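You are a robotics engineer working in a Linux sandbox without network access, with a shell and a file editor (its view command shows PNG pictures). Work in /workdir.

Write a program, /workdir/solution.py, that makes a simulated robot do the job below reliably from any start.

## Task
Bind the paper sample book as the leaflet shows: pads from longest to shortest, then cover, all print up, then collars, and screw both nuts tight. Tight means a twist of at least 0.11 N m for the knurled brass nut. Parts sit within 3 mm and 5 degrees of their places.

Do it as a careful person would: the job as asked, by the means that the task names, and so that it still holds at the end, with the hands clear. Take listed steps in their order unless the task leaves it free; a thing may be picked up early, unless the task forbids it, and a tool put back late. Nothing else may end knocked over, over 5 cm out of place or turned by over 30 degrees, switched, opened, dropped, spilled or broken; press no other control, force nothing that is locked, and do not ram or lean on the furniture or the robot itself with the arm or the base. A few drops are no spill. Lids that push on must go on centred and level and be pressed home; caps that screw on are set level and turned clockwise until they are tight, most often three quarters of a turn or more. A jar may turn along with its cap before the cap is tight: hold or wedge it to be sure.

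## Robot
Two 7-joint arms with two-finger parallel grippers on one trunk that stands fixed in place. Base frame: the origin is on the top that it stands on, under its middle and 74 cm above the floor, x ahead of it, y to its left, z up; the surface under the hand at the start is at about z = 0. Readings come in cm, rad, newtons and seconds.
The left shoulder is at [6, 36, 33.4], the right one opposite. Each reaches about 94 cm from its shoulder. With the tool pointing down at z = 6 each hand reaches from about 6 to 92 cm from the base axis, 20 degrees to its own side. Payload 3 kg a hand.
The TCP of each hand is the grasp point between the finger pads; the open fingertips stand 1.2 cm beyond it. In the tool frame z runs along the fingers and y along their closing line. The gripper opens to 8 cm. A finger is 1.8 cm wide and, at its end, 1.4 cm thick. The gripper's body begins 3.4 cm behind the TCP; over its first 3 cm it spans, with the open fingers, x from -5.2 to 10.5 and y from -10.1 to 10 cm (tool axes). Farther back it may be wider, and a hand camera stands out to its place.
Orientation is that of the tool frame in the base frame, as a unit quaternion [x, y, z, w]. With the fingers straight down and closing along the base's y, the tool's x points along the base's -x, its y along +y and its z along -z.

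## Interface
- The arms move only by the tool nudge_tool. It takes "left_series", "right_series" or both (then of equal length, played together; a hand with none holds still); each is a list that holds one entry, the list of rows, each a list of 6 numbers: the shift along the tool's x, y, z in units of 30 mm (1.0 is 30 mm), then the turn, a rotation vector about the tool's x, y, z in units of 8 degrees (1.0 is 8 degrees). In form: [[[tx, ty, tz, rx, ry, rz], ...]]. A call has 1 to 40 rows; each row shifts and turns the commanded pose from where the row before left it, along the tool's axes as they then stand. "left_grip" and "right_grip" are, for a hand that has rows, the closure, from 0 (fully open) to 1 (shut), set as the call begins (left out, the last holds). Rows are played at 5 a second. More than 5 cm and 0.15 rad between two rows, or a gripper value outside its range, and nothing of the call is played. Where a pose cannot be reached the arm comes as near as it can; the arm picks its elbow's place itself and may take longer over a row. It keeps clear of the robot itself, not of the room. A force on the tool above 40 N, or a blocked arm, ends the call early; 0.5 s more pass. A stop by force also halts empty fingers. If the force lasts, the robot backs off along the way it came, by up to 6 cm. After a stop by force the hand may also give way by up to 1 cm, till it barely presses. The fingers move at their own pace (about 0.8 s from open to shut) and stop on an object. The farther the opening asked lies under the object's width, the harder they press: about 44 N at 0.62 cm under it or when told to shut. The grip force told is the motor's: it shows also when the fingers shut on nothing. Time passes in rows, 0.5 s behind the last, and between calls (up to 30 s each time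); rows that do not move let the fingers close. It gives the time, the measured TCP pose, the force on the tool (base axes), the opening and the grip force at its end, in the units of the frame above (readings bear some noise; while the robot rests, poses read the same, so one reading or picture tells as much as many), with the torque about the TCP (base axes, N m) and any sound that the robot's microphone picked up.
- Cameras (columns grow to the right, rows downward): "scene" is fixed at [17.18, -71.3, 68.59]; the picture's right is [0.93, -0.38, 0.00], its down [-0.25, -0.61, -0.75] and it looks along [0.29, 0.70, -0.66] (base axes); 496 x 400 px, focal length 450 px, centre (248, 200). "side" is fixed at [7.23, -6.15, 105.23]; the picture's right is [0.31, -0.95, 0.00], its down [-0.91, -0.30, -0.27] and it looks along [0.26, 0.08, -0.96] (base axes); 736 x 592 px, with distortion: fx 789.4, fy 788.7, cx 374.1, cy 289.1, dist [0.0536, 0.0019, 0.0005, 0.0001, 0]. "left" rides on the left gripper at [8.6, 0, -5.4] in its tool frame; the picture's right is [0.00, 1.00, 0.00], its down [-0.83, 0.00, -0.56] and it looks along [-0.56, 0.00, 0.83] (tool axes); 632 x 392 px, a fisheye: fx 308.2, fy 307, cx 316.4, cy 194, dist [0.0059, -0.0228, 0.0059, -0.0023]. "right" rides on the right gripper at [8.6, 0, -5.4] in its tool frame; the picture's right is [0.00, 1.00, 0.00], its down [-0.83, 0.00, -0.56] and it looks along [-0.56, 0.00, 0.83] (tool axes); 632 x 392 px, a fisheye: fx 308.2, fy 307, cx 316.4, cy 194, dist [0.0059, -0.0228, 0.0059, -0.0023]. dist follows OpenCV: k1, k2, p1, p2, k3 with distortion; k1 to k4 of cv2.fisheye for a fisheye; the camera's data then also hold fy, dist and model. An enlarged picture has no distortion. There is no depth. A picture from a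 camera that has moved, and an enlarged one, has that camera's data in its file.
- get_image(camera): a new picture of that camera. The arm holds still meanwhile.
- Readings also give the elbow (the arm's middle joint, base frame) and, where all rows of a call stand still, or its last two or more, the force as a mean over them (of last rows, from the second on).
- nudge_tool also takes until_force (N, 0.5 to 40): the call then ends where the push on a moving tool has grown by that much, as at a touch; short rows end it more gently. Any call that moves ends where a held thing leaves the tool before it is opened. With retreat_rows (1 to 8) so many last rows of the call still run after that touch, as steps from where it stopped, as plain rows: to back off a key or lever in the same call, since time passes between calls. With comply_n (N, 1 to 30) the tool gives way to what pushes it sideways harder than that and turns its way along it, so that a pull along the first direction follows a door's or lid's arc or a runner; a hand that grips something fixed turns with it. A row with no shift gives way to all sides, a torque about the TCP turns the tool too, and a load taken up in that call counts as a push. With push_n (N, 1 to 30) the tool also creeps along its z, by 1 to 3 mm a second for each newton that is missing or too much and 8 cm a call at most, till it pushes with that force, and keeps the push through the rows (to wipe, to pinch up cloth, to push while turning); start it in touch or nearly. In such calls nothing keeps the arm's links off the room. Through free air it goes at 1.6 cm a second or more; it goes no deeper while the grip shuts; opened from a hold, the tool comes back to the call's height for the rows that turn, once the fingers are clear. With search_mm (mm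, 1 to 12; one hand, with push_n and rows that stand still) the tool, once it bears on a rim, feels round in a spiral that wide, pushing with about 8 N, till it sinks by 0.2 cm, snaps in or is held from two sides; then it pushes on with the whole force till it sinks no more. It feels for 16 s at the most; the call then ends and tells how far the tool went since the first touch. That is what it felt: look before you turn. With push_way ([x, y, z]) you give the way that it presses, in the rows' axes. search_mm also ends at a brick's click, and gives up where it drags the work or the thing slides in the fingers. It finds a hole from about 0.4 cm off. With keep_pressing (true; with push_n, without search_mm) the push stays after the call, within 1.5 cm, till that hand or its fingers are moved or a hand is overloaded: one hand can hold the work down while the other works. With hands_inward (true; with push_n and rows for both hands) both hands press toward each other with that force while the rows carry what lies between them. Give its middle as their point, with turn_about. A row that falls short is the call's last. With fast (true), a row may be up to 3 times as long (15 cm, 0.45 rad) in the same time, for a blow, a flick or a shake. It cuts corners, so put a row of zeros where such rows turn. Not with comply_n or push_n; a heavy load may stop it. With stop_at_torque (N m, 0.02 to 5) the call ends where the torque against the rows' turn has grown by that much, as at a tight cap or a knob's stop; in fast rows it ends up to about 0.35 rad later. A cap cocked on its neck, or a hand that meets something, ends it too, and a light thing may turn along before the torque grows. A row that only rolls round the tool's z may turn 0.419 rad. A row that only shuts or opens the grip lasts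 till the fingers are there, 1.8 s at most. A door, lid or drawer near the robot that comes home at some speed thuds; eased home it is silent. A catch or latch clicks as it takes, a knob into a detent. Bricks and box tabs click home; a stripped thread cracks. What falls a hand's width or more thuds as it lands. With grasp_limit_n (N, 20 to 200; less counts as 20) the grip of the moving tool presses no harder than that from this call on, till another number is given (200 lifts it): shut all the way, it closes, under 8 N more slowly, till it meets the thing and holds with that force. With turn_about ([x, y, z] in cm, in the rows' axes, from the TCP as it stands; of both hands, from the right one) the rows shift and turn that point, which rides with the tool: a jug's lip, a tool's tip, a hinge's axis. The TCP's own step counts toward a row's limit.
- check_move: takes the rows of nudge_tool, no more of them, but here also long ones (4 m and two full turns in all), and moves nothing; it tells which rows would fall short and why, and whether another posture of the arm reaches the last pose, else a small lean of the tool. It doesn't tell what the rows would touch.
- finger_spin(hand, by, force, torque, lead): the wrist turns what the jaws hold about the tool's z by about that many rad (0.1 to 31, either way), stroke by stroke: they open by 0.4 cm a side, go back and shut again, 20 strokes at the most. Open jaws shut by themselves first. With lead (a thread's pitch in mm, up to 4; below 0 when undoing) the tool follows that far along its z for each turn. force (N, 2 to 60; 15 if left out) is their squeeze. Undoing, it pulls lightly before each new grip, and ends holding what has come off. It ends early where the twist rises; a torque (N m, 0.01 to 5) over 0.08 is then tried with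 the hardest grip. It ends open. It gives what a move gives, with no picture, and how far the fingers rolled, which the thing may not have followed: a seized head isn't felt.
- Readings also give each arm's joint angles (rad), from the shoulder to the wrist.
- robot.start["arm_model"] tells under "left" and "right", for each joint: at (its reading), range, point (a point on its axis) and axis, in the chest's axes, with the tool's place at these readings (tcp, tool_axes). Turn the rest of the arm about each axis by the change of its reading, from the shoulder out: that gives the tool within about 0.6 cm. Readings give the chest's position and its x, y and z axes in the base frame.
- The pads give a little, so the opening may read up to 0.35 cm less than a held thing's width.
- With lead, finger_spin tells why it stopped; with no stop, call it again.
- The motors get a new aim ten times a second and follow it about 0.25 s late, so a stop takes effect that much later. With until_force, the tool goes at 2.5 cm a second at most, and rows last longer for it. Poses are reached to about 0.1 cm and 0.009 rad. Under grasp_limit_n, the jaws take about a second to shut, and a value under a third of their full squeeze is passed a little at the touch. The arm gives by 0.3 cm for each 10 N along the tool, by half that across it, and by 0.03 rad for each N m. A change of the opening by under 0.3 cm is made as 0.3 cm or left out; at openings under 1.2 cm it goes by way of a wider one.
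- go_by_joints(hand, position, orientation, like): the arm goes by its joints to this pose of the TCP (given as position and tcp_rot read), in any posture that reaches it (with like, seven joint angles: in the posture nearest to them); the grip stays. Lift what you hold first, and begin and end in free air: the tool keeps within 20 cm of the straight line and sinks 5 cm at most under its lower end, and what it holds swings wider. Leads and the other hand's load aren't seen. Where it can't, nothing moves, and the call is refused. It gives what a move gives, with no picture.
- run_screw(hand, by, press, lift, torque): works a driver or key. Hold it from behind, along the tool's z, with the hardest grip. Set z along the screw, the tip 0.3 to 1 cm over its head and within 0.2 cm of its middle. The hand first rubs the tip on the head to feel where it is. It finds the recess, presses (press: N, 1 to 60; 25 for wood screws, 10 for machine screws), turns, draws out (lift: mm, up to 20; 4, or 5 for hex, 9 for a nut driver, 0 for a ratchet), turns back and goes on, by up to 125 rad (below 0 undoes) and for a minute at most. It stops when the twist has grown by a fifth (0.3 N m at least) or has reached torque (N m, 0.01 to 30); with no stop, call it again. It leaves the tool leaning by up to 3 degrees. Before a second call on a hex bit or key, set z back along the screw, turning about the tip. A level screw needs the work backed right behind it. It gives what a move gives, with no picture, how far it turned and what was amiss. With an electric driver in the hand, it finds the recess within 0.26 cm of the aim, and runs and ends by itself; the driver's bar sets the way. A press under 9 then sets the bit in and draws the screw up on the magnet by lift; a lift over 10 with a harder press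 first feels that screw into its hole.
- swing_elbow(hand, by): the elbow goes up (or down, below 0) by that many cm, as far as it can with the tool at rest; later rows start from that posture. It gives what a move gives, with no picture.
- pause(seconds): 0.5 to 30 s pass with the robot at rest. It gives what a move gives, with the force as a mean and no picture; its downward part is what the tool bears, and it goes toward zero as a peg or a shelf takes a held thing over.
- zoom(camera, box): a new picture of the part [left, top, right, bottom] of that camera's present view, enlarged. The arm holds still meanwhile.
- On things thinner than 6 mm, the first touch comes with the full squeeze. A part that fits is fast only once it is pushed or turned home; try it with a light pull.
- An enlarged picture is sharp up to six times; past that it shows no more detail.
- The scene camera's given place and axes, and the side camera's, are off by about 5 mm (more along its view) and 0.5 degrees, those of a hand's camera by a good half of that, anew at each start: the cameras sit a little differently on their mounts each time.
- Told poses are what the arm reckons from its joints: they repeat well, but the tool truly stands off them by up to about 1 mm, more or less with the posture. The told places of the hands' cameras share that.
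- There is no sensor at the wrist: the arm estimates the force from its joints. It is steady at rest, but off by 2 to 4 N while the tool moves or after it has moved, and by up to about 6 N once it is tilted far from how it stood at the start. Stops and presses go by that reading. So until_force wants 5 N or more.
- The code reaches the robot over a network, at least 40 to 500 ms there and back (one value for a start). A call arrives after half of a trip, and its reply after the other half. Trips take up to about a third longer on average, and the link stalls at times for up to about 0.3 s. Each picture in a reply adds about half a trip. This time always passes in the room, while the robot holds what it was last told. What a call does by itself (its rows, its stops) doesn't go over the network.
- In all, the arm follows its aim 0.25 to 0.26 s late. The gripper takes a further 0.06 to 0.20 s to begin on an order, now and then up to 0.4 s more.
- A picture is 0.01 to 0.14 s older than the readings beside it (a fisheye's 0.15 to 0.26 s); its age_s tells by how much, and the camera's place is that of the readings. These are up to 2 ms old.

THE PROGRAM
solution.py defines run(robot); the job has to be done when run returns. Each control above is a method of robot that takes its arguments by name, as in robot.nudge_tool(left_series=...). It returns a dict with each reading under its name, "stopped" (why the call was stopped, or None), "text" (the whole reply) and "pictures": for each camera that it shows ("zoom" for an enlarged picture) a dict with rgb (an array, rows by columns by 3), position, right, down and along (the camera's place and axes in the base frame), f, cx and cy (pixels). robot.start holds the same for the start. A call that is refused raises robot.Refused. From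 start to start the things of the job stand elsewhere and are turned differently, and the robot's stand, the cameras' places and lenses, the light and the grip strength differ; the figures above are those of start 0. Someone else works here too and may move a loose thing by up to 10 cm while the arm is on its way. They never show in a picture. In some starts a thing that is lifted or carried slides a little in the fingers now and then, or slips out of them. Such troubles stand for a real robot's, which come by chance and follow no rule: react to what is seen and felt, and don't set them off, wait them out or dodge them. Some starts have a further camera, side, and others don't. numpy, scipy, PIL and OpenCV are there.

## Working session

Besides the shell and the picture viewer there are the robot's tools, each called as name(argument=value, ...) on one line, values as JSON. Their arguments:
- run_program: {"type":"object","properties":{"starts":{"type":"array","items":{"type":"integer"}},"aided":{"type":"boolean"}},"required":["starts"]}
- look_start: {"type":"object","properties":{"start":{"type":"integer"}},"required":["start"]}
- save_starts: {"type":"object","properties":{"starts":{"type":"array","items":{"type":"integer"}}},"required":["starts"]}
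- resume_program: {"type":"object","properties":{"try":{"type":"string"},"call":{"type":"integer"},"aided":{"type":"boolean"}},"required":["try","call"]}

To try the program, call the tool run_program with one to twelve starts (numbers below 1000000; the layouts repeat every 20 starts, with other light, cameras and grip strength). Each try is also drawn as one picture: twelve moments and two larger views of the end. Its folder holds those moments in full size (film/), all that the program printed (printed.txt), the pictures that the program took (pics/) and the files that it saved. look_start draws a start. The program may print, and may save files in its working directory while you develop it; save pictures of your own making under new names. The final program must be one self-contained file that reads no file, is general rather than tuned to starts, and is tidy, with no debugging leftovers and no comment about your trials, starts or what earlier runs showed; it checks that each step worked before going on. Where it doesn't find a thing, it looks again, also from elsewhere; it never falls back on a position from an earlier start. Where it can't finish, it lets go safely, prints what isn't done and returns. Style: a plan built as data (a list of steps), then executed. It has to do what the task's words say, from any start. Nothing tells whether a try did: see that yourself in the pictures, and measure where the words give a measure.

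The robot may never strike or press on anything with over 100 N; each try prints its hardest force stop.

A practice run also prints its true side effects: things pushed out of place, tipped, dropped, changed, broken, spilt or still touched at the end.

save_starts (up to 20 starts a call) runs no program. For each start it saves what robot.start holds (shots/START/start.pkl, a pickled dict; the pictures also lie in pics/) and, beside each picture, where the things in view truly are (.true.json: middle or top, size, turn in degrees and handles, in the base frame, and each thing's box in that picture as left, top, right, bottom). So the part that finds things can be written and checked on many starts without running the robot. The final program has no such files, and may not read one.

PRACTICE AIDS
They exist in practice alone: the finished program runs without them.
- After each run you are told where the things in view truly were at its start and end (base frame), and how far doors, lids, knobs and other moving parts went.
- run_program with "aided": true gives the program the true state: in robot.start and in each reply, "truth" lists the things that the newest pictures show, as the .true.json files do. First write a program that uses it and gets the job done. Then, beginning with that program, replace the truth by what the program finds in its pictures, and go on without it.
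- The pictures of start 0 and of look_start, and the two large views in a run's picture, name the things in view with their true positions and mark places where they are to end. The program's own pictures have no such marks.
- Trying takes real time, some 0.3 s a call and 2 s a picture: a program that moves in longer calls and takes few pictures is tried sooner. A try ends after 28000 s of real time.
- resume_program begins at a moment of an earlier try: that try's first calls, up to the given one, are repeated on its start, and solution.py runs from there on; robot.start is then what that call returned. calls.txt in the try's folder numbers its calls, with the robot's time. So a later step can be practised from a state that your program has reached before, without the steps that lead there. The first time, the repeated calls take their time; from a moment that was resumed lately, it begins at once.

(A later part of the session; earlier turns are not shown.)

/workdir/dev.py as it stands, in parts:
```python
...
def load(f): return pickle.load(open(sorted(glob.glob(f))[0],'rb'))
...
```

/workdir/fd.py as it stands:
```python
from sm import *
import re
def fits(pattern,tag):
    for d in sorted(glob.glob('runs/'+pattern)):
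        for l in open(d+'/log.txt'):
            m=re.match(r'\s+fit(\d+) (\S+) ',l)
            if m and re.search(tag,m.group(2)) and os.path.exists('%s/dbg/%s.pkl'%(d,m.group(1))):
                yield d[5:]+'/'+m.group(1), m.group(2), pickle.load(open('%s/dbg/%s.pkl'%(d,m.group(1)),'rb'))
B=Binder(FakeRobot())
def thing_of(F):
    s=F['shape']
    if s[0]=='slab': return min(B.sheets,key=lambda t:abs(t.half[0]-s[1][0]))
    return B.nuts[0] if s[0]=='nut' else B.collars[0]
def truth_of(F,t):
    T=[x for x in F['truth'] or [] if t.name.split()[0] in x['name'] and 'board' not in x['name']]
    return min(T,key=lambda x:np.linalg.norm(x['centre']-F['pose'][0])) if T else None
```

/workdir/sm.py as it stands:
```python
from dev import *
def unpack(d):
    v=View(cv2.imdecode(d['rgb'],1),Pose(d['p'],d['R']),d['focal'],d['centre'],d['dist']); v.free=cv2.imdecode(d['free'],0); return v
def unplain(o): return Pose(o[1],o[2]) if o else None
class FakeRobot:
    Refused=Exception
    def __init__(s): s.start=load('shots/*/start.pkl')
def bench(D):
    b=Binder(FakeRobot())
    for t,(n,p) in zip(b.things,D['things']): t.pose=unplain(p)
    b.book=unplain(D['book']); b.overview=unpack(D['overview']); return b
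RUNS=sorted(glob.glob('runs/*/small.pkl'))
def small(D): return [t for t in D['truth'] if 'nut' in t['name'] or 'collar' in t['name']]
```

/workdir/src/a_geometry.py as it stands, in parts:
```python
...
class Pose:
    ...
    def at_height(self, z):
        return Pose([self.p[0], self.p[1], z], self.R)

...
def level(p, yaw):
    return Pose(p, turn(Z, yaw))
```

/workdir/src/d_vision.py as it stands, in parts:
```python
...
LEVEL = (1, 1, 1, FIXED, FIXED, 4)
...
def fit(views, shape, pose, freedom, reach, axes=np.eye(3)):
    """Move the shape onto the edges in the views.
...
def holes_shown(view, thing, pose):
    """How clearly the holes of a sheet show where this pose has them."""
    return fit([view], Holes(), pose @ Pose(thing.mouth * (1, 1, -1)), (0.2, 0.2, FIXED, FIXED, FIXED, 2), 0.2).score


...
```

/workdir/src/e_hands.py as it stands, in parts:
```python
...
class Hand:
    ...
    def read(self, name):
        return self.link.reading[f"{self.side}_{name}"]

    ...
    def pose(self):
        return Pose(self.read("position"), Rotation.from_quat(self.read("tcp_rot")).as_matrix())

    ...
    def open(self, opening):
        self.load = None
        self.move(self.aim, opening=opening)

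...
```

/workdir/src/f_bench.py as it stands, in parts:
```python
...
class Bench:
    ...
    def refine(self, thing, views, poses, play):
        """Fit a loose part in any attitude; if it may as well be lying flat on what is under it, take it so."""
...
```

run_program(starts=[42,43,44,50,52,54,57,58], aided=true)

```text
start 42: the program ran to its end; ended at 793 s after 461 calls; force stops 0; side effects: book collar is still touched; picture: runs/034_start42/film.png
truly, at the start (base frame, cm): back board with posts middle [29.5, 2.0, 3.9], turned -90.0 degrees; purple paper pad middle [32.2, 30.5, 1.9], turned -90.0 degrees; blue paper pad middle [40.8, -26.5, 1.9], turned -90.0 degrees; green paper pad middle [23.6, -26.5, 1.9], turned -90.0 degrees; yellow paper pad middle [49.4, 30.5, 1.9], turned -90.0 degrees; orange paper pad middle [49.4, -26.5, 1.9], turned -90.0 degrees; red paper pad middle [23.6, 30.5, 1.9], turned -90.0 degrees; pink paper pad middle [40.8, 30.5, 1.9], turned -90.0 degrees; white paper pad middle [32.2, -26.5, 1.9], turned -90.0 degrees; front cover middle [45.3, 10.7, 1.8], turned -93.0 degrees; steel collar middle [40.1, -5.1, 0.7], turned -91.0 degrees; steel collar middle [42.8, -8.5, 1.2], turned -74.0 degrees; knurled brass nut middle [48.1, -3.8, 1.5], turned -80.0 degrees; knurled brass nut middle [42.0, 2.9, 1.5], turned -87.0 degrees; sample book leaflet middle [62.6, 2.0, 13.3], turned -90.0 degrees; right pad board middle [36.5, -26.5, 0.8], turned -90.0 degrees
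truly, at the end (base frame, cm): back board with posts middle [29.4, 2.0, 3.9], turned -90.0 degrees; purple paper pad middle [29.4, 2.2, 1.0], turned -90.0 degrees; blue paper pad middle [29.4, 2.9, 1.6], turned -90.0 degrees; green paper pad middle [29.4, 3.6, 2.2], turned -90.0 degrees; yellow paper pad middle [29.4, 4.2, 2.8], turned -90.0 degrees; orange paper pad middle [29.4, 5.0, 3.4], turned -90.0 degrees; red paper pad middle [29.4, 5.6, 4.0], turned -90.0 degrees; pink paper pad middle [29.4, 6.4, 4.6], turned -90.0 degrees; white paper pad middle [29.4, 7.1, 5.2], turned -90.0 degrees; front cover middle [29.4, 7.7, 5.6], turned -90.0 degrees; steel collar middle [33.7, -19.0, 12.9], turned -90.0 degrees; steel collar middle [27.6, 10.7, 6.2], turned -107.0 degrees; knurled brass nut middle [48.1, -3.8, 1.5], turned -80.0 degrees; knurled brass nut middle [42.0, 2.9, 1.5], turned -87.0 degrees; right pad board middle [36.5, -26.5, 0.8], turned -90.0 degrees; green work mat middle [29.5, 2.0, 0.2], turned -90.0 degrees
put on the red pad: the red pad slipped out of the fingers
put on the cover: what looked like the cover is something else
put on the cover: the cover slipped out of the fingers
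put on the second collar: there is no place to put the collar down
put on the second collar: there is no place to put the collar down
put on the second collar: there is no place to put the collar down
put on the second collar: there is no place to put the collar down
put on the second collar: there is no place to put the collar down
put on the second collar: there is no place to put the collar down

start 43: the program ran to its end; ended at 849 s after 551 calls; force stops 0; side effects: none; picture: runs/034_start43/film.png
truly, at the start (base frame, cm): back board with posts middle [29.5, 2.0, 3.9], turned -90.0 degrees; purple paper pad middle [32.2, 30.5, 1.9], turned -90.0 degrees; blue paper pad middle [40.8, -26.5, 1.9], turned -90.0 degrees; green paper pad middle [23.6, -26.5, 1.9], turned -90.0 degrees; yellow paper pad middle [49.4, 30.5, 1.9], turned -90.0 degrees; orange paper pad middle [49.4, -26.5, 1.9], turned -90.0 degrees; red paper pad middle [23.6, 30.5, 1.9], turned -90.0 degrees; pink paper pad middle [40.8, 30.5, 1.9], turned -90.0 degrees; white paper pad middle [32.2, -26.5, 1.9], turned -90.0 degrees; front cover middle [44.0, 10.5, 1.8], turned -90.0 degrees; steel collar middle [39.7, 2.6, 0.7], turned 87.0 degrees; steel collar middle [49.0, -12.7, 0.4], turned 134.0 degrees; knurled brass nut middle [49.0, -4.4, 0.7], turned 35.0 degrees; knurled brass nut middle [38.3, -3.2, 0.7], turned -31.0 degrees; left pad board middle [36.5, 30.5, 0.8], turned -90.0 degrees; right pad board middle [36.5, -26.5, 0.8], turned -90.0 degrees
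truly, at the end (base frame, cm): back board with posts middle [29.4, 2.0, 3.9], turned -89.0 degrees; purple paper pad middle [29.4, 2.2, 1.0], turned -89.0 degrees; blue paper pad middle [29.4, 2.9, 1.6], turned -89.0 degrees; green paper pad middle [29.4, 3.6, 2.2], turned -89.0 degrees; yellow paper pad middle [29.4, 4.3, 2.8], turned -89.0 degrees; orange paper pad middle [29.4, 5.0, 3.4], turned -89.0 degrees; red paper pad middle [29.3, 5.7, 4.0], turned -89.0 degrees; pink paper pad middle [29.3, 6.4, 4.6], turned -89.0 degrees; white paper pad middle [29.3, 7.1, 5.2], turned -89.0 degrees; front cover middle [29.3, 7.8, 5.6], turned -89.0 degrees; steel collar middle [31.0, 10.8, 6.2], turned -61.0 degrees; steel collar middle [27.5, 10.7, 6.2], turned 96.0 degrees; knurled brass nut middle [31.1, 10.8, 7.8], turned 77.0 degrees; knurled brass nut middle [27.5, 10.8, 7.8], turned 7.0 degrees; green work mat middle [29.5, 2.0, 0.2], turned -90.0 degrees; cover board middle [44.0, 2.0, 0.8], turned -90.0 degrees

start 44: the program ran to its end; ended at 715 s after 605 calls; force stops 0; side effects: none; picture: runs/034_start44/film.png
truly, at the start (base frame, cm): back board with posts middle [29.5, -3.0, 3.9], turned -90.0 degrees; purple paper pad middle [32.2, 25.5, 1.9], turned -90.0 degrees; blue paper pad middle [40.8, -31.5, 1.9], turned -90.0 degrees; green paper pad middle [23.6, -31.5, 1.9], turned -90.0 degrees; yellow paper pad middle [49.4, 25.5, 1.9], turned -90.0 degrees; orange paper pad middle [49.4, -31.5, 1.9], turned -90.0 degrees; red paper pad middle [23.6, 25.5, 1.9], turned -90.0 degrees; pink paper pad middle [40.8, 25.5, 1.9], turned -90.0 degrees; white paper pad middle [32.2, -31.5, 1.9], turned -90.0 degrees;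 front cover middle [44.0, 5.5, 1.8], turned -90.0 degrees; steel collar middle [39.2, -7.0, 0.4], turned 12.0 degrees; steel collar middle [41.9, 12.3, 0.4], turned -18.0 degrees; knurled brass nut middle [41.3, -11.5, 1.5], turned -43.0 degrees; knurled brass nut middle [49.3, -17.0, 0.7], turned -2.0 degrees; sample book leaflet middle [62.6, -3.0, 13.3], turned -90.0 degrees; right pad board middle [36.5, -31.5, 0.8], turned -90.0 degrees
truly, at the end (base frame, cm): back board with posts middle [29.4, -3.0, 3.9], turned -91.0 degrees; purple paper pad middle [29.4, -2.8, 1.0], turned -91.0 degrees; blue paper pad middle [29.5, -2.1, 1.6], turned -91.0 degrees; green paper pad middle [29.4, -1.4, 2.2], turned -91.0 degrees; yellow paper pad middle [29.5, -0.7, 2.8], turned -91.0 degrees; orange paper pad middle [29.5, 0.0, 3.4], turned -91.0 degrees; red paper pad middle [29.5, 0.7, 4.0], turned -91.0 degrees; pink paper pad middle [29.5, 1.4, 4.6], turned -91.0 degrees; white paper pad middle [29.6, 2.1, 5.2], turned -91.0 degrees; front cover middle [29.5, 2.8, 5.6], turned -91.0 degrees; steel collar middle [31.3, 5.7, 6.2], turned -27.0 degrees; steel collar middle [27.8, 5.8, 6.2], turned 23.0 degrees; knurled brass nut middle [27.8, 5.8, 7.8], turned 56.0 degrees; knurled brass nut middle [31.4, 5.7, 7.8], turned 39.0 degrees; green work mat middle [29.5, -3.0, 0.2], turned -90.0 degrees; cover board middle [44.0, -3.0, 0.8], turned -90.0 degrees
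put on the first nut: the fingers did not close on the nut

start 50: the program ran to its end; ended at 995 s after 705 calls; force stops 0; side effects: none; picture: runs/034_start50/film.png
truly, at the start (base frame, cm): back board with posts middle [29.5, 2.0, 3.9], turned -90.0 degrees; purple paper pad middle [32.2, 30.5, 1.9], turned -90.0 degrees; blue paper pad middle [40.8, -26.5, 1.9], turned -90.0 degrees; green paper pad middle [23.6, -26.5, 1.9], turned -90.0 degrees; yellow paper pad middle [49.4, 30.5, 1.9], turned -90.0 degrees; orange paper pad middle [49.4, -26.5, 1.9], turned -90.0 degrees; red paper pad middle [23.6, 30.5, 1.9], turned -90.0 degrees; pink paper pad middle [40.8, 30.5, 1.9], turned -90.0 degrees; white paper pad middle [32.2, -26.5, 1.9], turned -90.0 degrees; front cover middle [44.0, 10.5, 1.8], turned -90.0 degrees; steel collar middle [41.1, -12.5, 0.4], turned -54.0 degrees; steel collar middle [47.3, -1.8, 1.2], turned 77.0 degrees; knurled brass nut middle [49.8, 10.9, 0.7], turned 92.0 degrees; knurled brass nut middle [48.9, -13.0, 0.9], turned -146.0 degrees; sample book leaflet middle [62.6, 2.0, 13.3], turned -90.0 degrees; right pad board middle [36.5, -26.5, 0.8], turned -90.0 degrees
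truly, at the end (base frame, cm): back board with posts middle [29.5, 2.2, 3.9], turned -90.0 degrees; purple paper pad middle [29.5, 2.4, 1.0], turned -90.0 degrees; blue paper pad middle [29.5, 3.0, 1.6], turned -90.0 degrees; green paper pad middle [29.5, 3.7, 2.2], turned -90.0 degrees; yellow paper pad middle [29.5, 4.4, 2.8], turned -90.0 degrees; orange paper pad middle [29.5, 5.2, 3.4], turned -90.0 degrees; red paper pad middle [29.5, 5.8, 4.0], turned -90.0 degrees; pink paper pad middle [29.6, 6.5, 4.6], turned -90.0 degrees; white paper pad middle [29.6, 7.2, 5.2], turned -90.0 degrees; front cover middle [29.5, 8.0, 5.6], turned -90.0 degrees; steel collar middle [27.8, 10.9, 6.2], turned 6.0 degrees; steel collar middle [31.3, 10.9, 6.2], turned 25.0 degrees; knurled brass nut middle [27.7, 11.0, 7.8], turned 131.0 degrees; knurled brass nut middle [31.3, 11.0, 7.8], turned -30.0 degrees; green work mat middle [29.5, 2.0, 0.2], turned -90.0 degrees; cover board middle [44.2, 2.0, 0.8], turned -89.0 degrees
put on the yellow pad: the yellow pad slipped out of the fingers
put on the yellow pad: neither hand can get at the yellow pad
put on the yellow pad: neither hand can get at the yellow pad
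put on the yellow pad: neither hand can get at the yellow pad
put on the yellow pad: neither hand can get at the yellow pad
put on the second nut: the nut slipped out of the fingers

start 52: the program ran to its end; ended at 134 s after 89 calls; force stops 0; side effects: none; picture: runs/034_start52/film.png
truly, at the start (base frame, cm): back board with posts middle [29.5, 2.0, 3.9], turned -90.0 degrees; purple paper pad middle [32.2, 30.5, 1.9], turned -90.0 degrees; blue paper pad middle [40.8, -26.5, 1.9], turned -90.0 degrees; green paper pad middle [23.6, -26.5, 1.9], turned -90.0 degrees; yellow paper pad middle [49.4, 30.5, 1.9], turned -90.0 degrees; orange paper pad middle [49.4, -26.5, 1.9], turned -90.0 degrees; red paper pad middle [23.6, 30.5, 1.9], turned -90.0 degrees; pink paper pad middle [40.8, 30.5, 1.9], turned -90.0 degrees; white paper pad middle [32.2, -26.5, 1.9], turned -90.0 degrees; front cover middle [44.0, 10.5, 1.8], turned -90.0 degrees; steel collar middle [43.8, 17.0, 0.4], turned 70.0 degrees; steel collar middle [49.7, 16.1, 0.4], turned -142.0 degrees; knurled brass nut middle [38.9, -6.5, 0.7], turned -7.0 degrees; knurled brass nut middle [49.3, 2.7, 0.9], turned -86.0 degrees; sample book leaflet middle [62.6, 2.0, 13.3], turned -90.0 degrees; left pad board middle [36.5, 30.5, 0.8], turned -90.0 degrees
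truly, at the end (base frame, cm): back board with posts middle [29.5, 2.0, 3.9], turned -90.0 degrees; purple paper pad middle [32.2, 30.5, 1.9], turned -90.0 degrees; blue paper pad middle [40.8, -26.5, 1.9], turned -90.0 degrees; green paper pad middle [23.6, -26.5, 1.9], turned -90.0 degrees; yellow paper pad middle [49.4, 30.5, 1.9], turned -90.0 degrees; orange paper pad middle [49.4, -26.5, 1.9], turned -90.0 degrees; red paper pad middle [23.6, 30.5, 1.9], turned -90.0 degrees; pink paper pad middle [40.8, 30.5, 1.9], turned -90.0 degrees; white paper pad middle [32.2, -26.5, 1.9], turned -90.0 degrees; front cover middle [44.0, 10.5, 1.8], turned -90.0 degrees; steel collar middle [43.8, 17.0, 0.4], turned 70.0 degrees; steel collar middle [49.7, 16.1, 0.4], turned -142.0 degrees; knurled brass nut middle [38.9, -6.5, 0.7], turned -7.0 degrees; knurled brass nut middle [49.3, 2.7, 0.9], turned -86.0 degrees; green work mat middle [29.5, 2.0, 0.2], turned -90.0 degrees; cover board middle [44.0, 2.0, 0.8], turned -90.0 degrees
put on the purple pad: what looked like the purple pad is something else
put on the purple pad: what looked like the purple pad is something else
put on the purple pad: what looked like the purple pad is something else
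put on the purple pad: what looked like the purple pad is something else
put on the purple pad: what looked like the purple pad is something else
put on the purple pad: what looked like the purple pad is something else

start 54: the program ran to its end; ended at 113 s after 70 calls; force stops 0; side effects: none; picture: runs/034_start54/film.png
truly, at the start (base frame, cm): back board with posts middle [29.5, 2.0, 3.9], turned -90.0 degrees; purple paper pad middle [32.2, 30.5, 1.9], turned -90.0 degrees; blue paper pad middle [40.8, -26.5, 1.9], turned -90.0 degrees; green paper pad middle [23.6, -26.5, 1.9], turned -90.0 degrees; yellow paper pad middle [49.4, 30.5, 1.9], turned -90.0 degrees; orange paper pad middle [49.4, -26.5, 1.9], turned -90.0 degrees; red paper pad middle [23.6, 30.5, 1.9], turned -90.0 degrees; pink paper pad middle [40.8, 30.5, 1.9], turned -90.0 degrees; white paper pad middle [32.2, -26.5, 1.9], turned -90.0 degrees; front cover middle [44.0, 10.5, 1.8], turned -90.0 degrees; steel collar middle [49.5, 2.8, 0.4], turned -174.0 degrees; steel collar middle [39.7, -0.2, 0.8], turned 72.0 degrees; knurled brass nut middle [39.2, -6.2, 0.7], turned -18.0 degrees; knurled brass nut middle [49.1, -6.2, 0.7], turned 131.0 degrees; sample book leaflet middle [62.6, 2.0, 13.3], turned -90.0 degrees; left pad board middle [36.5, 30.5, 0.8], turned -90.0 degrees
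truly, at the end (base frame, cm): back board with posts middle [29.5, 2.0, 3.9], turned -90.0 degrees; purple paper pad middle [32.2, 30.5, 1.9], turned -90.0 degrees; blue paper pad middle [40.8, -26.5, 1.9], turned -90.0 degrees; green paper pad middle [23.6, -26.5, 1.9], turned -90.0 degrees; yellow paper pad middle [49.4, 30.5, 1.9], turned -90.0 degrees; orange paper pad middle [49.4, -26.5, 1.9], turned -90.0 degrees; red paper pad middle [23.6, 30.5, 1.9], turned -90.0 degrees; pink paper pad middle [40.8, 30.5, 1.9], turned -90.0 degrees; white paper pad middle [32.2, -26.5, 1.9], turned -90.0 degrees; front cover middle [44.0, 10.5, 1.8], turned -90.0 degrees; steel collar middle [49.5, 2.8, 0.4], turned -174.0 degrees; steel collar middle [39.7, -0.2, 0.8], turned 72.0 degrees; knurled brass nut middle [39.2, -6.2, 0.7], turned -18.0 degrees; knurled brass nut middle [49.1, -6.2, 0.7], turned 131.0 degrees; green work mat middle [29.5, 2.0, 0.2], turned -90.0 degrees; cover board middle [44.0, 2.0, 0.8], turned -90.0 degrees
put on the purple pad: what looked like the purple pad is something else
put on the purple pad: what looked like the purple pad is something else
put on the purple pad: what looked like the purple pad is something else
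put on the purple pad: what looked like the purple pad is something else
put on the purple pad: what looked like the purple pad is something else
put on the purple pad: what looked like the purple pad is something else

start 57: the program ran to its end; ended at 429 s after 265 calls; force stops 0; side effects: none; picture: runs/034_start57/film.png
truly, at the start (base frame, cm): back board with posts middle [29.5, 2.0, 3.9], turned -90.0 degrees; purple paper pad middle [32.2, 30.5, 1.9], turned -90.0 degrees; blue paper pad middle [40.8, -26.5, 1.9], turned -90.0 degrees; green paper pad middle [23.6, -26.5, 1.9], turned -90.0 degrees; yellow paper pad middle [49.4, 30.5, 1.9], turned -90.0 degrees; orange paper pad middle [49.4, -26.5, 1.9], turned -90.0 degrees; red paper pad middle [23.6, 30.5, 1.9], turned -90.0 degrees; pink paper pad middle [40.8, 30.5, 1.9], turned -90.0 degrees; white paper pad middle [32.2, -26.5, 1.9], turned -90.0 degrees; front cover middle [44.0, 10.5, 1.8], turned -90.0 degrees; steel collar middle [42.0, -12.1, 0.8], turned -154.0 degrees; steel collar middle [38.4, -13.1, 0.4], turned 39.0 degrees; knurled brass nut middle [40.4, 3.7, 1.5], turned 45.0 degrees; knurled brass nut middle [49.4, 15.8, 0.7], turned 157.0 degrees; sample book leaflet middle [62.6, 2.0, 13.3], turned -90.0 degrees; right pad board middle [36.5, -26.5, 0.8], turned -90.0 degrees
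truly, at the end (base frame, cm): back board with posts middle [29.5, 2.3, 3.9], turned -90.0 degrees; purple paper pad middle [29.5, 2.5, 1.0], turned -90.0 degrees; blue paper pad middle [29.5, 3.2, 1.6], turned -90.0 degrees; green paper pad middle [29.6, 3.8, 2.2], turned -90.0 degrees; yellow paper pad middle [29.6, 4.5, 2.8], turned -90.0 degrees; orange paper pad middle [29.5, 5.3, 3.4], turned -90.0 degrees; red paper pad middle [29.5, 5.9, 4.0], turned -89.0 degrees; pink paper pad middle [40.8, 30.5, 1.9], turned -90.0 degrees; white paper pad middle [32.2, -26.5, 1.9], turned -90.0 degrees; front cover middle [44.0, 10.5, 1.8], turned -90.0 degrees; steel collar middle [42.0, -12.1, 0.8], turned -154.0 degrees; steel collar middle [38.4, -13.1, 0.4], turned 39.0 degrees; knurled brass nut middle [40.4, 3.7, 1.5], turned 45.0 degrees; knurled brass nut middle [49.4, 15.8, 0.7], turned 157.0 degrees; green work mat middle [29.5, 2.0, 0.2], turned -90.0 degrees; cover board middle [44.0, 2.0, 0.8], turned -90.0 degrees
put on the pink pad: what looked like the pink pad is something else
put on the pink pad: what looked like the pink pad is something else
put on the pink pad: what looked like the pink pad is something else
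put on the pink pad: what looked like the pink pad is something else
put on the pink pad: what looked like the pink pad is something else
put on the pink pad: what looked like the pink pad is something else

start 58: the program ran to its end; ended at 417 s after 355 calls; force stops 0; side effects: none; picture: runs/034_start58/film.png
truly, at the start (base frame, cm): back board with posts middle [29.5, -3.0, 3.9], turned -90.0 degrees; purple paper pad middle [31.9, 26.1, 1.9], turned -89.0 degrees; blue paper pad middle [41.0, -30.8, 1.9], turned -90.0 degrees; green paper pad middle [23.8, -31.0, 1.9], turned -89.0 degrees; yellow paper pad middle [49.1, 26.3, 1.9], turned -89.0 degrees; orange paper pad middle [49.6, -30.7, 1.9], turned -89.0 degrees; red paper pad middle [23.3, 26.0, 1.9], turned -89.0 degrees; pink paper pad middle [40.5, 26.2, 1.9], turned -89.0 degrees; white paper pad middle [32.4, -30.9, 1.9], turned -89.0 degrees; front cover middle [44.0, 5.5, 1.8], turned -90.0 degrees; steel collar middle [41.7, -1.7, 1.2], turned 47.0 degrees; steel collar middle [39.6, -5.6, 0.8], turned -109.0 degrees; knurled brass nut middle [48.8, -2.4, 0.7], turned 133.0 degrees; knurled brass nut middle [46.2, -15.1, 1.5], turned -54.0 degrees; sample book leaflet middle [62.6, -2.1, 13.3], turned -89.0 degrees; left pad board middle [36.2, 26.1, 0.8], turned -90.0 degrees
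truly, at the end (base frame, cm): back board with posts middle [29.6, -2.9, 3.9], turned -89.0 degrees; purple paper pad middle [29.6, -2.7, 1.0], turned -89.0 degrees; blue paper pad middle [29.6, -2.0, 1.6], turned -89.0 degrees; green paper pad middle [29.7, -1.3, 2.2], turned -89.0 degrees; yellow paper pad middle [29.6, -0.6, 2.8], turned -89.0 degrees; orange paper pad middle [29.6, 0.1, 3.4], turned -89.0 degrees; red paper pad middle [29.6, 0.9, 4.0], turned -89.0 degrees; pink paper pad middle [40.5, 26.2, 1.9], turned -89.0 degrees; white paper pad middle [32.4, -30.9, 1.9], turned -89.0 degrees; front cover middle [44.0, 5.5, 1.8], turned -90.0 degrees; steel collar middle [41.7, -1.7, 1.2], turned 47.0 degrees; steel collar middle [39.6, -5.6, 0.8], turned -109.0 degrees; knurled brass nut middle [48.8, -2.4, 0.7], turned 133.0 degrees; knurled brass nut middle [46.2, -15.1, 1.5], turned -54.0 degrees; green work mat middle [29.5, -3.0, 0.2], turned -90.0 degrees; cover board middle [44.0, -3.0, 0.8], turned -90.0 degrees
put on the pink pad: what looked like the pink pad is something else
put on the pink pad: what looked like the pink pad is something else
put on the pink pad: what looked like the pink pad is something else
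put on the pink pad: what looked like the pink pad is something else
put on the pink pad: what looked like the pink pad is something else
put on the pink pad: what looked like the pink pad is something else
```

```bash
cd /workdir && grep -h END runs/034*/log.txt | tr '\n' ' '; cat > t28.py <<'EOF'
from fd import *
for run in ('034_start52','034_start54','034_start57','034_start58','034_start42'):
    L=open('runs/%s/log.txt'%run).read().split('\n'); i=next(i for i,l in enumerate(L) if 'something else' in l)
    print(run); 
    for l in L[i-6:i]: print(l[:150])
    for l in L[i-6:i]:
        m=re.match(r'\s+fit(\d+)',l)
        if m:
            F=pickle.load(open('runs/%s/dbg/%s.pkl'%(run,m.group(1)),'rb')); t=thing_of(F); v=unpack(F['views'][0]); pose=Pose(*F['pose'])
            r=B.refine(t,[v],[pose],0.5).pose
            flat=fit([v],t.shape,level(pose.p,pose.yaw),LEVEL,0.25).pose
            print('   ',m.group(1),'holes free %.2f flat %.2f snapped %.2f'%(holes_shown(v,t,pose),holes_shown(v,t,flat),holes_shown(v,t,flat.at_height(t.height))),flat.p)
EOF
python3 t28.py
```

```text
== END real 957 rss 182 MB == END real 1082 rss 183 MB == END real 993 rss 182 MB == END real 1329 rss 187 MB == END real 314 rss 189 MB == END real 282 rss 188 MB == END real 605 rss 189 MB == END real 634 rss 190 MB 034_start52
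  fit012 refine<find_sheet<add_sheet s0.93 [32.15 30.48 1.71] y90.0 T0.2 0.2s vs purple paper [-0.05 -0.02 -0.19] y-90 T0
  refined purple pad 0.91 [32.19 30.55 1.90] y90.1 T0.0
  fit013 refine<find_sheet<add_sheet s0.80 [32.17 30.50 1.67] y-90.0 T0.3 0.0s vs purple paper [-0.03 0.00 -0.23] y-90 T0
  refined purple pad 0.79 [32.20 30.56 1.90] y-89.9 T0.0
  fit014 refine<find_sheet<add_sheet s0.80 [32.17 30.50 1.67] y-90.0 T0.3 0.1s vs purple paper [-0.03 0.00 -0.23] y-90 T0
  refined purple pad 0.79 [32.20 30.56 1.90] y-89.9 T0.0
    012 holes free 0.92 flat 0.92 snapped 0.13 [32.19  30.541  1.633]
    013 holes free 0.25 flat 0.27 snapped 0.19 [32.2   30.554  1.613]
    014 holes free 0.26 flat 0.26 snapped 0.19 [32.2   30.554  1.613]
034_start54
  fit012 refine<find_sheet<add_sheet s0.88 [32.21 30.62 2.04] y89.9 T0.3 1.2s vs purple paper [0.01 0.12 0.14] y-90 T0
  refined purple pad 0.87 [32.16 30.53 1.90] y89.8 T0.0
  fit013 refine<find_sheet<add_sheet s0.77 [32.23 30.64 2.01] y-90.1 T0.3 1.5s vs purple paper [0.03 0.14 0.11] y-90 T0
  refined purple pad 0.76 [32.17 30.54 1.90] y-90.2 T0.0
  fit014 refine<find_sheet<add_sheet s0.77 [32.23 30.64 2.01] y-90.1 T0.3 0.1s vs purple paper [0.03 0.14 0.11] y-90 T0
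  refined purple pad 0.76 [32.17 30.54 1.90] y-90.2 T0.0
    012 holes free 0.79 flat 0.79 snapped 0.13 [32.154 30.523  2.152]
    013 holes free 0.26 flat 0.29 snapped 0.35 [32.164 30.536  2.132]
    014 holes free 0.26 flat 0.29 snapped 0.35 [32.164 30.536  2.132]
034_start57
  fit078 refine<find_sheet<add_sheet s0.90 [40.75 30.53 1.61] y90.1 T0.2 0.1s vs pink paper p [-0.05 0.03 -0.29] y-90 T0
  refined pink pad 0.90 [40.77 30.56 1.90] y90.1 T0.0
  fit079 refine<find_sheet<add_sheet s0.72 [40.80 30.59 1.54] y-89.9 T0.1 0.3s vs pink paper p [0.00 0.09 -0.36] y-90 T0
  refined pink pad 0.72 [40.78 30.57 1.90] y-89.9 T0.0
  fit080 refine<find_sheet<add_sheet s0.72 [40.80 30.59 1.54] y-89.9 T0.1 0.1s vs pink paper p [0.00 0.09 -0.36] y-90 T0
  refined pink pad 0.72 [40.78 30.57 1.90] y-89.9 T0.0
    078 holes free 0.96 flat 0.96 snapped 0.11 [40.776 30.561  1.578]
    079 holes free 0.33 flat 0.33 snapped 0.20 [40.785 30.569  1.567]
    080 holes free 0.33 flat 0.33 snapped 0.20 [40.785 30.569  1.567]
034_start58
  fit086 refine<find_sheet<add_sheet s0.89 [40.55 26.21 1.60] y90.5 T0.3 0.1s vs pink paper p [0.05 0.01 -0.30] y-89 T0
  refined pink pad 0.86 [40.54 26.21 1.90] y90.4 T0.0
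  fit087 refine<find_sheet<add_sheet s0.71 [40.60 26.26 1.54] y-89.5 T0.3 0.3s vs pink paper p [0.10 0.06 -0.36] y-89 T0
  refined pink pad 0.70 [40.56 26.22 1.90] y-89.6 T0.0
  fit088 refine<find_sheet<add_sheet s0.71 [40.60 26.26 1.54] y-89.5 T0.3 0.1s vs pink paper p [0.10 0.06 -0.36] y-89 T0
  refined pink pad 0.70 [40.56 26.22 1.90] y-89.6 T0.0
    086 holes free 0.98 flat 0.98 snapped 0.12 [40.542 26.206  1.612]
    087 holes free 0.34 flat 0.34 snapped 0.21 [40.561 26.22   1.591]
    088 holes free 0.34 flat 0.34 snapped 0.21 [40.561 26.22   1.591]
034_start42
  fit106 refine<find_sheet<add_sheet s0.84 [45.36 10.82 1.47] y86.9 T0.1 0.1s vs front cover [0.06 0.12 -0.33] y-93 T0
  refined cover 0.83 [45.38 10.83 1.75] y86.9 T0.0
  fit107 refine<find_sheet<add_sheet s0.64 [45.13 10.78 1.62] y-93.8 T2.1 0.2s vs front cover [-0.17 0.08 -0.18] y-93 T0
  refined cover 0.63 [45.40 10.84 1.75] y-93.1 T0.0
  fit108 refine<find_sheet<add_sheet s0.66 [44.72 10.69 2.22] y-92.5 T2.3 0.0s vs front cover [-0.58 -0.01 0.42] y-93 T0
  refined cover 0.61 [44.45 10.65 2.39] y-93.1 T0.0
    106 holes free 0.97 flat 0.97 snapped 0.97 [45.368 10.827  1.456]
    107 holes free 0.13 flat 0.11 snapped 0.09 [45.393 10.831  1.43 ]
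    108 holes free 0.13 flat 0.13 snapped 0.53 [44.49  10.664  2.35 ]
```

```bash
cd /workdir && awk '/STEP 11/,0' runs/034_start42/log.txt | grep -v "survey\|stand_over" | cut -c1-190 | head -24; echo; awk '/STEP 4/,/STEP 5/' runs/034_start50/log.txt | grep -v "survey\|match_posts\|boards" | awk '/chk-no/{c++; next} {if(c) print "   ("c" chk-no)"; c=0; print}' | cut -c1-150 | head -64
```

```text
== STEP 11 put on the second collar calls 398 clock 703 real 881
  boards [('[36.62 -26.40]', np.float64(0.3)), ('[36.30 30.51]', np.float64(0.1)), ('[44.69 2.21]', np.float64(87.1))]
  fit138 examine<find_small_part<fetch s0.94 [40.11 -5.10 0.63] y-174.6 T90.1 0.4s vs steel collar [0.01 -0.00 -0.07] y-91 T90
  share [('collar', 0.94, '[40.1 -5.1 0.6]')]
  fit139 refine<examine<find_small_part s0.94 [40.11 -5.10 0.63] y-174.6 T90.1 0.1s vs steel collar [0.01 -0.00 -0.07] y-91 T90
  refined collar 0.94 [40.11 -5.10 0.63] y-174.6 T90.1
  grasp 9.1s left collar ('cost 4.86', '[-1.15 -0.00 -0.38]', 'pitch 20', '[-0.94 0.00 -0.34]', np.float64(2.5))
  #417 l travel<pick_up<rearrange t727.1 r904 [39.69 -4.97 5.25] y-0 p20 o2.52/0 F[2 1 -2] M[0.04 0.07 -0.03]    [0.24 0.64 0.58 2.09 -0.13 0.77 0.87]
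  fit140 last_look<pick_up<rearrange s0.96 [40.06 -5.08 0.63] y-174.6 T90.1 0.2s vs steel collar [-0.04 0.02 -0.07] y-91 T90
  #419 l settle<pick_up<rearrange t729.5 r906 [39.60 -4.91 3.31] y-0 p20 o2.52/0 F[-1 1 -1] M[0.06 -0.10 0.02]    
  #420 l settle<pick_up<rearrange t730.8 r906 [39.70 -5.03 3.42] y-0 p20 o2.52/0 F[-0 0 -1] M[0.04 -0.03 -0.01]    
  #421 l feel<pick_up<rearrange t734.5 r908 [39.73 -5.12 1.82] y-0 p20 o2.52/0 F[0 1 0] M[-0.05 -0.11 0.06]    
  #422 l close<pick_up<rearrange t736.1 r909 [39.73 -5.11 1.83] y-0 p20 o1.33/32 F[0 1 0] M[-0.05 -0.10 0.06]    
  #423 l pick_up<rearrange<fetch t738.0 r911 [39.65 -5.06 5.25] y-0 p20 o1.33/32 F[-1 1 -0] M[0.05 -0.22 -0.11]    
  fit141 check_load<rearrange<fetch s0.97 [39.95 -5.04 4.18] y89.8 T90.0 0.1s vs steel collar [-0.05 0.06 0.08] y-91 T90
  hold [-0.65 0.02 0.90] mouth [-16.02 -9.91 -3.32]
  #427 l travel<put_down<rearrange t742.3 r915 [33.29 -19.06 6.17] y0 p20 o1.33/31 F[1 -1 -0] M[0.24 0.13 -0.04]    [0.51 0.79 0.58 1.80 -0.15 0.85 1.10]
  #428 l put_down<rearrange<fetch t743.9 r917 [33.25 -19.03 3.87] y0 p20 o1.33/32 F[0 1 -0] M[0.05 -0.11 0.10]    
  #429 l feel<put_down<rearrange t746.9 r919 [33.23 -19.01 2.69] y0 p20 o1.33/32 F[1 0 -0] M[0.03 0.01 0.05]    
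  #430 l open<put_down<rearrange t748.4 r920 [33.23 -19.01 2.70] y0 p20 o2.72/0 F[1 1 -0] M[0.02 0.01 0.05]    
  #431 l put_down<rearrange<fetch t750.4 r921 [33.28 -19.00 6.20] y0 p20 o2.72/0 F[-1 1 -2] M[0.00 0.04 -0.16]    
  boards [('[36.44 -26.48]', np.float64(0.4)), ('[36.27 30.50]', np.float64(0.1)), ('[44.59 2.28]', np.float64(87.1))]
  fit144 examine<find_small_part<fetch s0.49 [33.57 -18.98 1.49] y-0.5 T10.8 0.2s vs steel collar [-0.03 0.02 -0.01] y-90 T90
  share [('collar', 0.93, '[33.5 -19.0 1.5]')]

== STEP 4 put on the yellow pad calls 140 clock 231 real 386
  fit045 refine<find_sheet<add_sheet s0.86 [49.70 30.60 1.85] y90.2 T0.6 0.1s vs yellow paper [0.30 0.10 -0.05] y-90 T0
  refined yellow pad 0.82 [49.55 30.47 1.90] y90.0 T0.0
  fit046 refine<find_sheet<add_sheet s0.75 [49.76 30.65 1.80] y-89.8 T0.7 0.0s vs yellow paper [0.36 0.15 -0.10] y-90 T0
  refined yellow pad 0.72 [49.55 30.47 1.90] y-90.0 T0.0
  fit047 refine<find_sheet<add_sheet s0.75 [49.76 30.65 1.80] y-89.8 T0.7 0.0s vs yellow paper [0.36 0.15 -0.10] y-90 T0
  refined yellow pad 0.72 [49.55 30.47 1.90] y-90.0 T0.0
  grasp 0.5s left yellow pad ('cost 0.10', '[0.54 0.00 0.77]', 'pitch 10', '[0.17 0.00 -0.98]', 7.0)
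  #150 l travel<pick_up<add_sheet t243.1 r394 [49.53 31.07 6.21] y-90 p10 o7.03/0 F[0 -0 1] M[0.16 0.05 0.03]    [0.06 0.28 0.04 2.55 -0.53 0.38 -0.98
  fit048 refine<last_look<pick_up s0.76 [49.39 30.48 1.81] y89.9 T0.4 0.0s vs yellow paper [-0.01 -0.02 -0.09] y-90 T0
  refined yellow pad 0.75 [49.39 30.48 1.90] y89.9 T0.0
  #152 l settle<pick_up<add_sheet t244.8 r396 [49.39 31.11 4.36] y-90 p10 o7.03/0 F[-2 -1 1] M[0.20 -0.31 0.16]    
  #153 l feel<pick_up<add_sheet t248.3 r397 [49.44 31.09 2.79] y-90 p10 o7.03/0 F[1 0 0] M[0.17 -0.01 0.08]    
  #154 l close<pick_up<add_sheet t249.8 r399 [49.45 31.09 2.78] y-90 p10 o5.52/32 F[1 1 1] M[0.20 -0.03 0.10]    
  #155 l pick_up<add_sheet t251.5 r400 [49.37 31.09 6.25] y-90 p10 o5.52/32 F[1 0 -1] M[0.11 0.10 -0.11]    
  #158 l travel<sight_posts<enter t254.2 r402 [44.57 24.12 10.04] y-90 p10 o2.83/0 F[1 0 0] M[0.08 0.05 0.03] STOP stopped in row 7 (left hand): the h
!! SETBACK the yellow pad slipped out of the fingers
  #160 l clear_hands t256.0 r404 [44.54 24.12 13.99] y-90 p10 o0.00/6 F[1 -0 -2] M[0.11 0.03 0.06]    
  fit051 refine<find_sheet<add_sheet s0.56 [48.00 28.08 1.00] y87.9 T4.8 0.3s vs yellow paper [1.20 1.38 -0.90] y-90 T6
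  refined yellow pad 0.56 [48.00 28.08 1.00] y87.9 T4.8
  fit052 refine<find_sheet<add_sheet s0.51 [47.91 28.02 1.09] y-92.1 T4.6 0.3s vs yellow paper [1.11 1.32 -0.81] y-90 T6
  refined yellow pad 0.51 [47.91 28.02 1.09] y-92.1 T4.6
  fit053 refine<find_sheet<add_sheet s0.55 [47.95 28.02 1.04] y-91.7 T5.0 0.1s vs yellow paper [1.15 1.32 -0.86] y-90 T6
  refined yellow pad 0.55 [47.95 28.02 1.04] y-91.7 T5.0
  grasp 0.6s left yellow pad None
  grasp 2.8s left yellow pad None
  #167 l travel<park<rearrange t271.8 r422 [45.00 48.10 45.05] y0 p-0 o1.51/0 F[0 -1 -1] M[0.27 0.15 -0.16]    [0.00 -0.50 -0.24 2.25 -0.12 1.38 -0.19
  #168 l keep_posture<park<rearrange t272.8 r422 [44.97 48.03 45.04] y0 p-0 o1.51/0 F[1 -0 -1] M[0.27 0.19 -0.14]    [0.08 -0.51 -0.30 2.25 -0.15 1.38
  grasp 3.3s right yellow pad None
!! SETBACK neither hand can get at the yellow pad
  fit056 refine<find_sheet<add_sheet s0.61 [48.11 28.05 0.85] y88.3 T5.4 0.4s vs yellow paper [1.31 1.35 -1.05] y-90 T6
  refined yellow pad 0.61 [48.11 28.05 0.85] y88.3 T5.4
  fit057 refine<find_sheet<add_sheet s0.62 [48.36 27.41 0.49] y-91.4 T6.0 0.3s vs yellow paper [1.56 0.71 -1.41] y-90 T6
  refined yellow pad 0.62 [48.36 27.41 0.49] y-91.4 T6.0
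  fit058 refine<find_sheet<add_sheet s0.58 [48.39 27.44 0.46] y88.8 T6.2 0.1s vs yellow paper [1.59 0.74 -1.44] y-90 T6
  refined yellow pad 0.58 [48.39 27.44 0.46] y88.8 T6.2
  grasp 0.6s left yellow pad None
  grasp 3.1s left yellow pad None
  #175 l travel<park<rearrange t289.4 r441 [45.05 48.03 44.93] y-0 p0 o1.51/0 F[-1 -1 0] M[0.18 -0.16 -0.13]    [0.07 -0.50 -0.30 2.24 -0.14 1.39 -0.1
  #176 l keep_posture<park<rearrange t290.4 r442 [45.02 47.98 45.04] y-0 p0 o1.51/0 F[-1 -1 -0] M[0.23 -0.17 -0.17]    [0.07 -0.50 -0.30 2.24 -0.14 1.
  grasp 3.3s right yellow pad None
!! SETBACK neither hand can get at the yellow pad
  fit061 refine<find_sheet<add_sheet s0.67 [47.60 27.62 1.27] y89.0 T5.5 0.3s vs yellow paper [0.80 0.92 -0.63] y-90 T6
  refined yellow pad 0.67 [47.60 27.62 1.27] y89.0 T5.5
  fit062 refine<find_sheet<add_sheet s0.62 [48.25 27.49 0.51] y-91.2 T6.0 0.3s vs yellow paper [1.45 0.79 -1.39] y-90 T6
  refined yellow pad 0.62 [48.25 27.49 0.51] y-91.2 T6.0
  fit063 refine<find_sheet<add_sheet s0.61 [47.82 27.27 0.97] y-90.6 T6.1 0.1s vs yellow paper [1.02 0.57 -0.93] y-90 T6
  refined yellow pad 0.61 [47.82 27.27 0.97] y-90.6 T6.1
  grasp 0.5s left yellow pad None
  grasp 2.9s left yellow pad None
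  #183 l travel<park<rearrange t307.3 r461 [44.97 48.07 44.97] y0 p-0 o1.51/0 F[1 -2 0] M[0.33 0.12 0.01]    [0.06 -0.51 -0.29 2.25 -0.14 1.37 -0.17]
  #184 l keep_posture<park<rearrange t308.2 r462 [44.98 48.04 44.97] y0 p-0 o1.51/0 F[1 -1 0] M[0.29 0.13 0.00]    [0.06 -0.50 -0.29 2.25 -0.14 1.38 -
  grasp 3.0s right yellow pad None
!! SETBACK neither hand can get at the yellow pad
  fit066 refine<find_sheet<add_sheet s0.67 [47.55 27.78 1.34] y89.1 T5.5 0.3s vs yellow paper [0.75 1.08 -0.56] y-90 T6
  refined yellow pad 0.67 [47.55 27.78 1.34] y89.1 T5.5
  fit067 refine<find_sheet<add_sheet s0.61 [47.93 27.51 0.87] y-90.7 T6.1 0.3s vs yellow paper [1.13 0.81 -1.03] y-90 T6
  refined yellow pad 0.61 [47.93 27.51 0.87] y-90.7 T6.1
  fit068 refine<find_sheet<add_sheet s0.61 [47.57 27.32 1.27] y-90.3 T6.2 0.1s vs yellow paper [0.77 0.62 -0.63] y-90 T6
  refined yellow pad 0.61 [47.57 27.32 1.27] y-90.3 T6.2
  grasp 0.6s left yellow pad None
  grasp 2.8s left yellow pad None
  #191 l travel<park<rearrange t324.9 r482 [44.99 47.98 45.00] y-0 p0 o1.51/0 F[-0 -1 -1] M[0.23 -0.20 -0.17]    [0.05 -0.50 -0.28 2.25 -0.13 1.38 -0.
  #192 l keep_posture<park<rearrange t325.9 r482 [44.98 47.99 45.01] y-0 p0 o1.51/0 F[-0 -0 -1] M[0.17 -0.15 -0.15]    [0.08 -0.51 -0.30 2.25 -0.14 1.
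```

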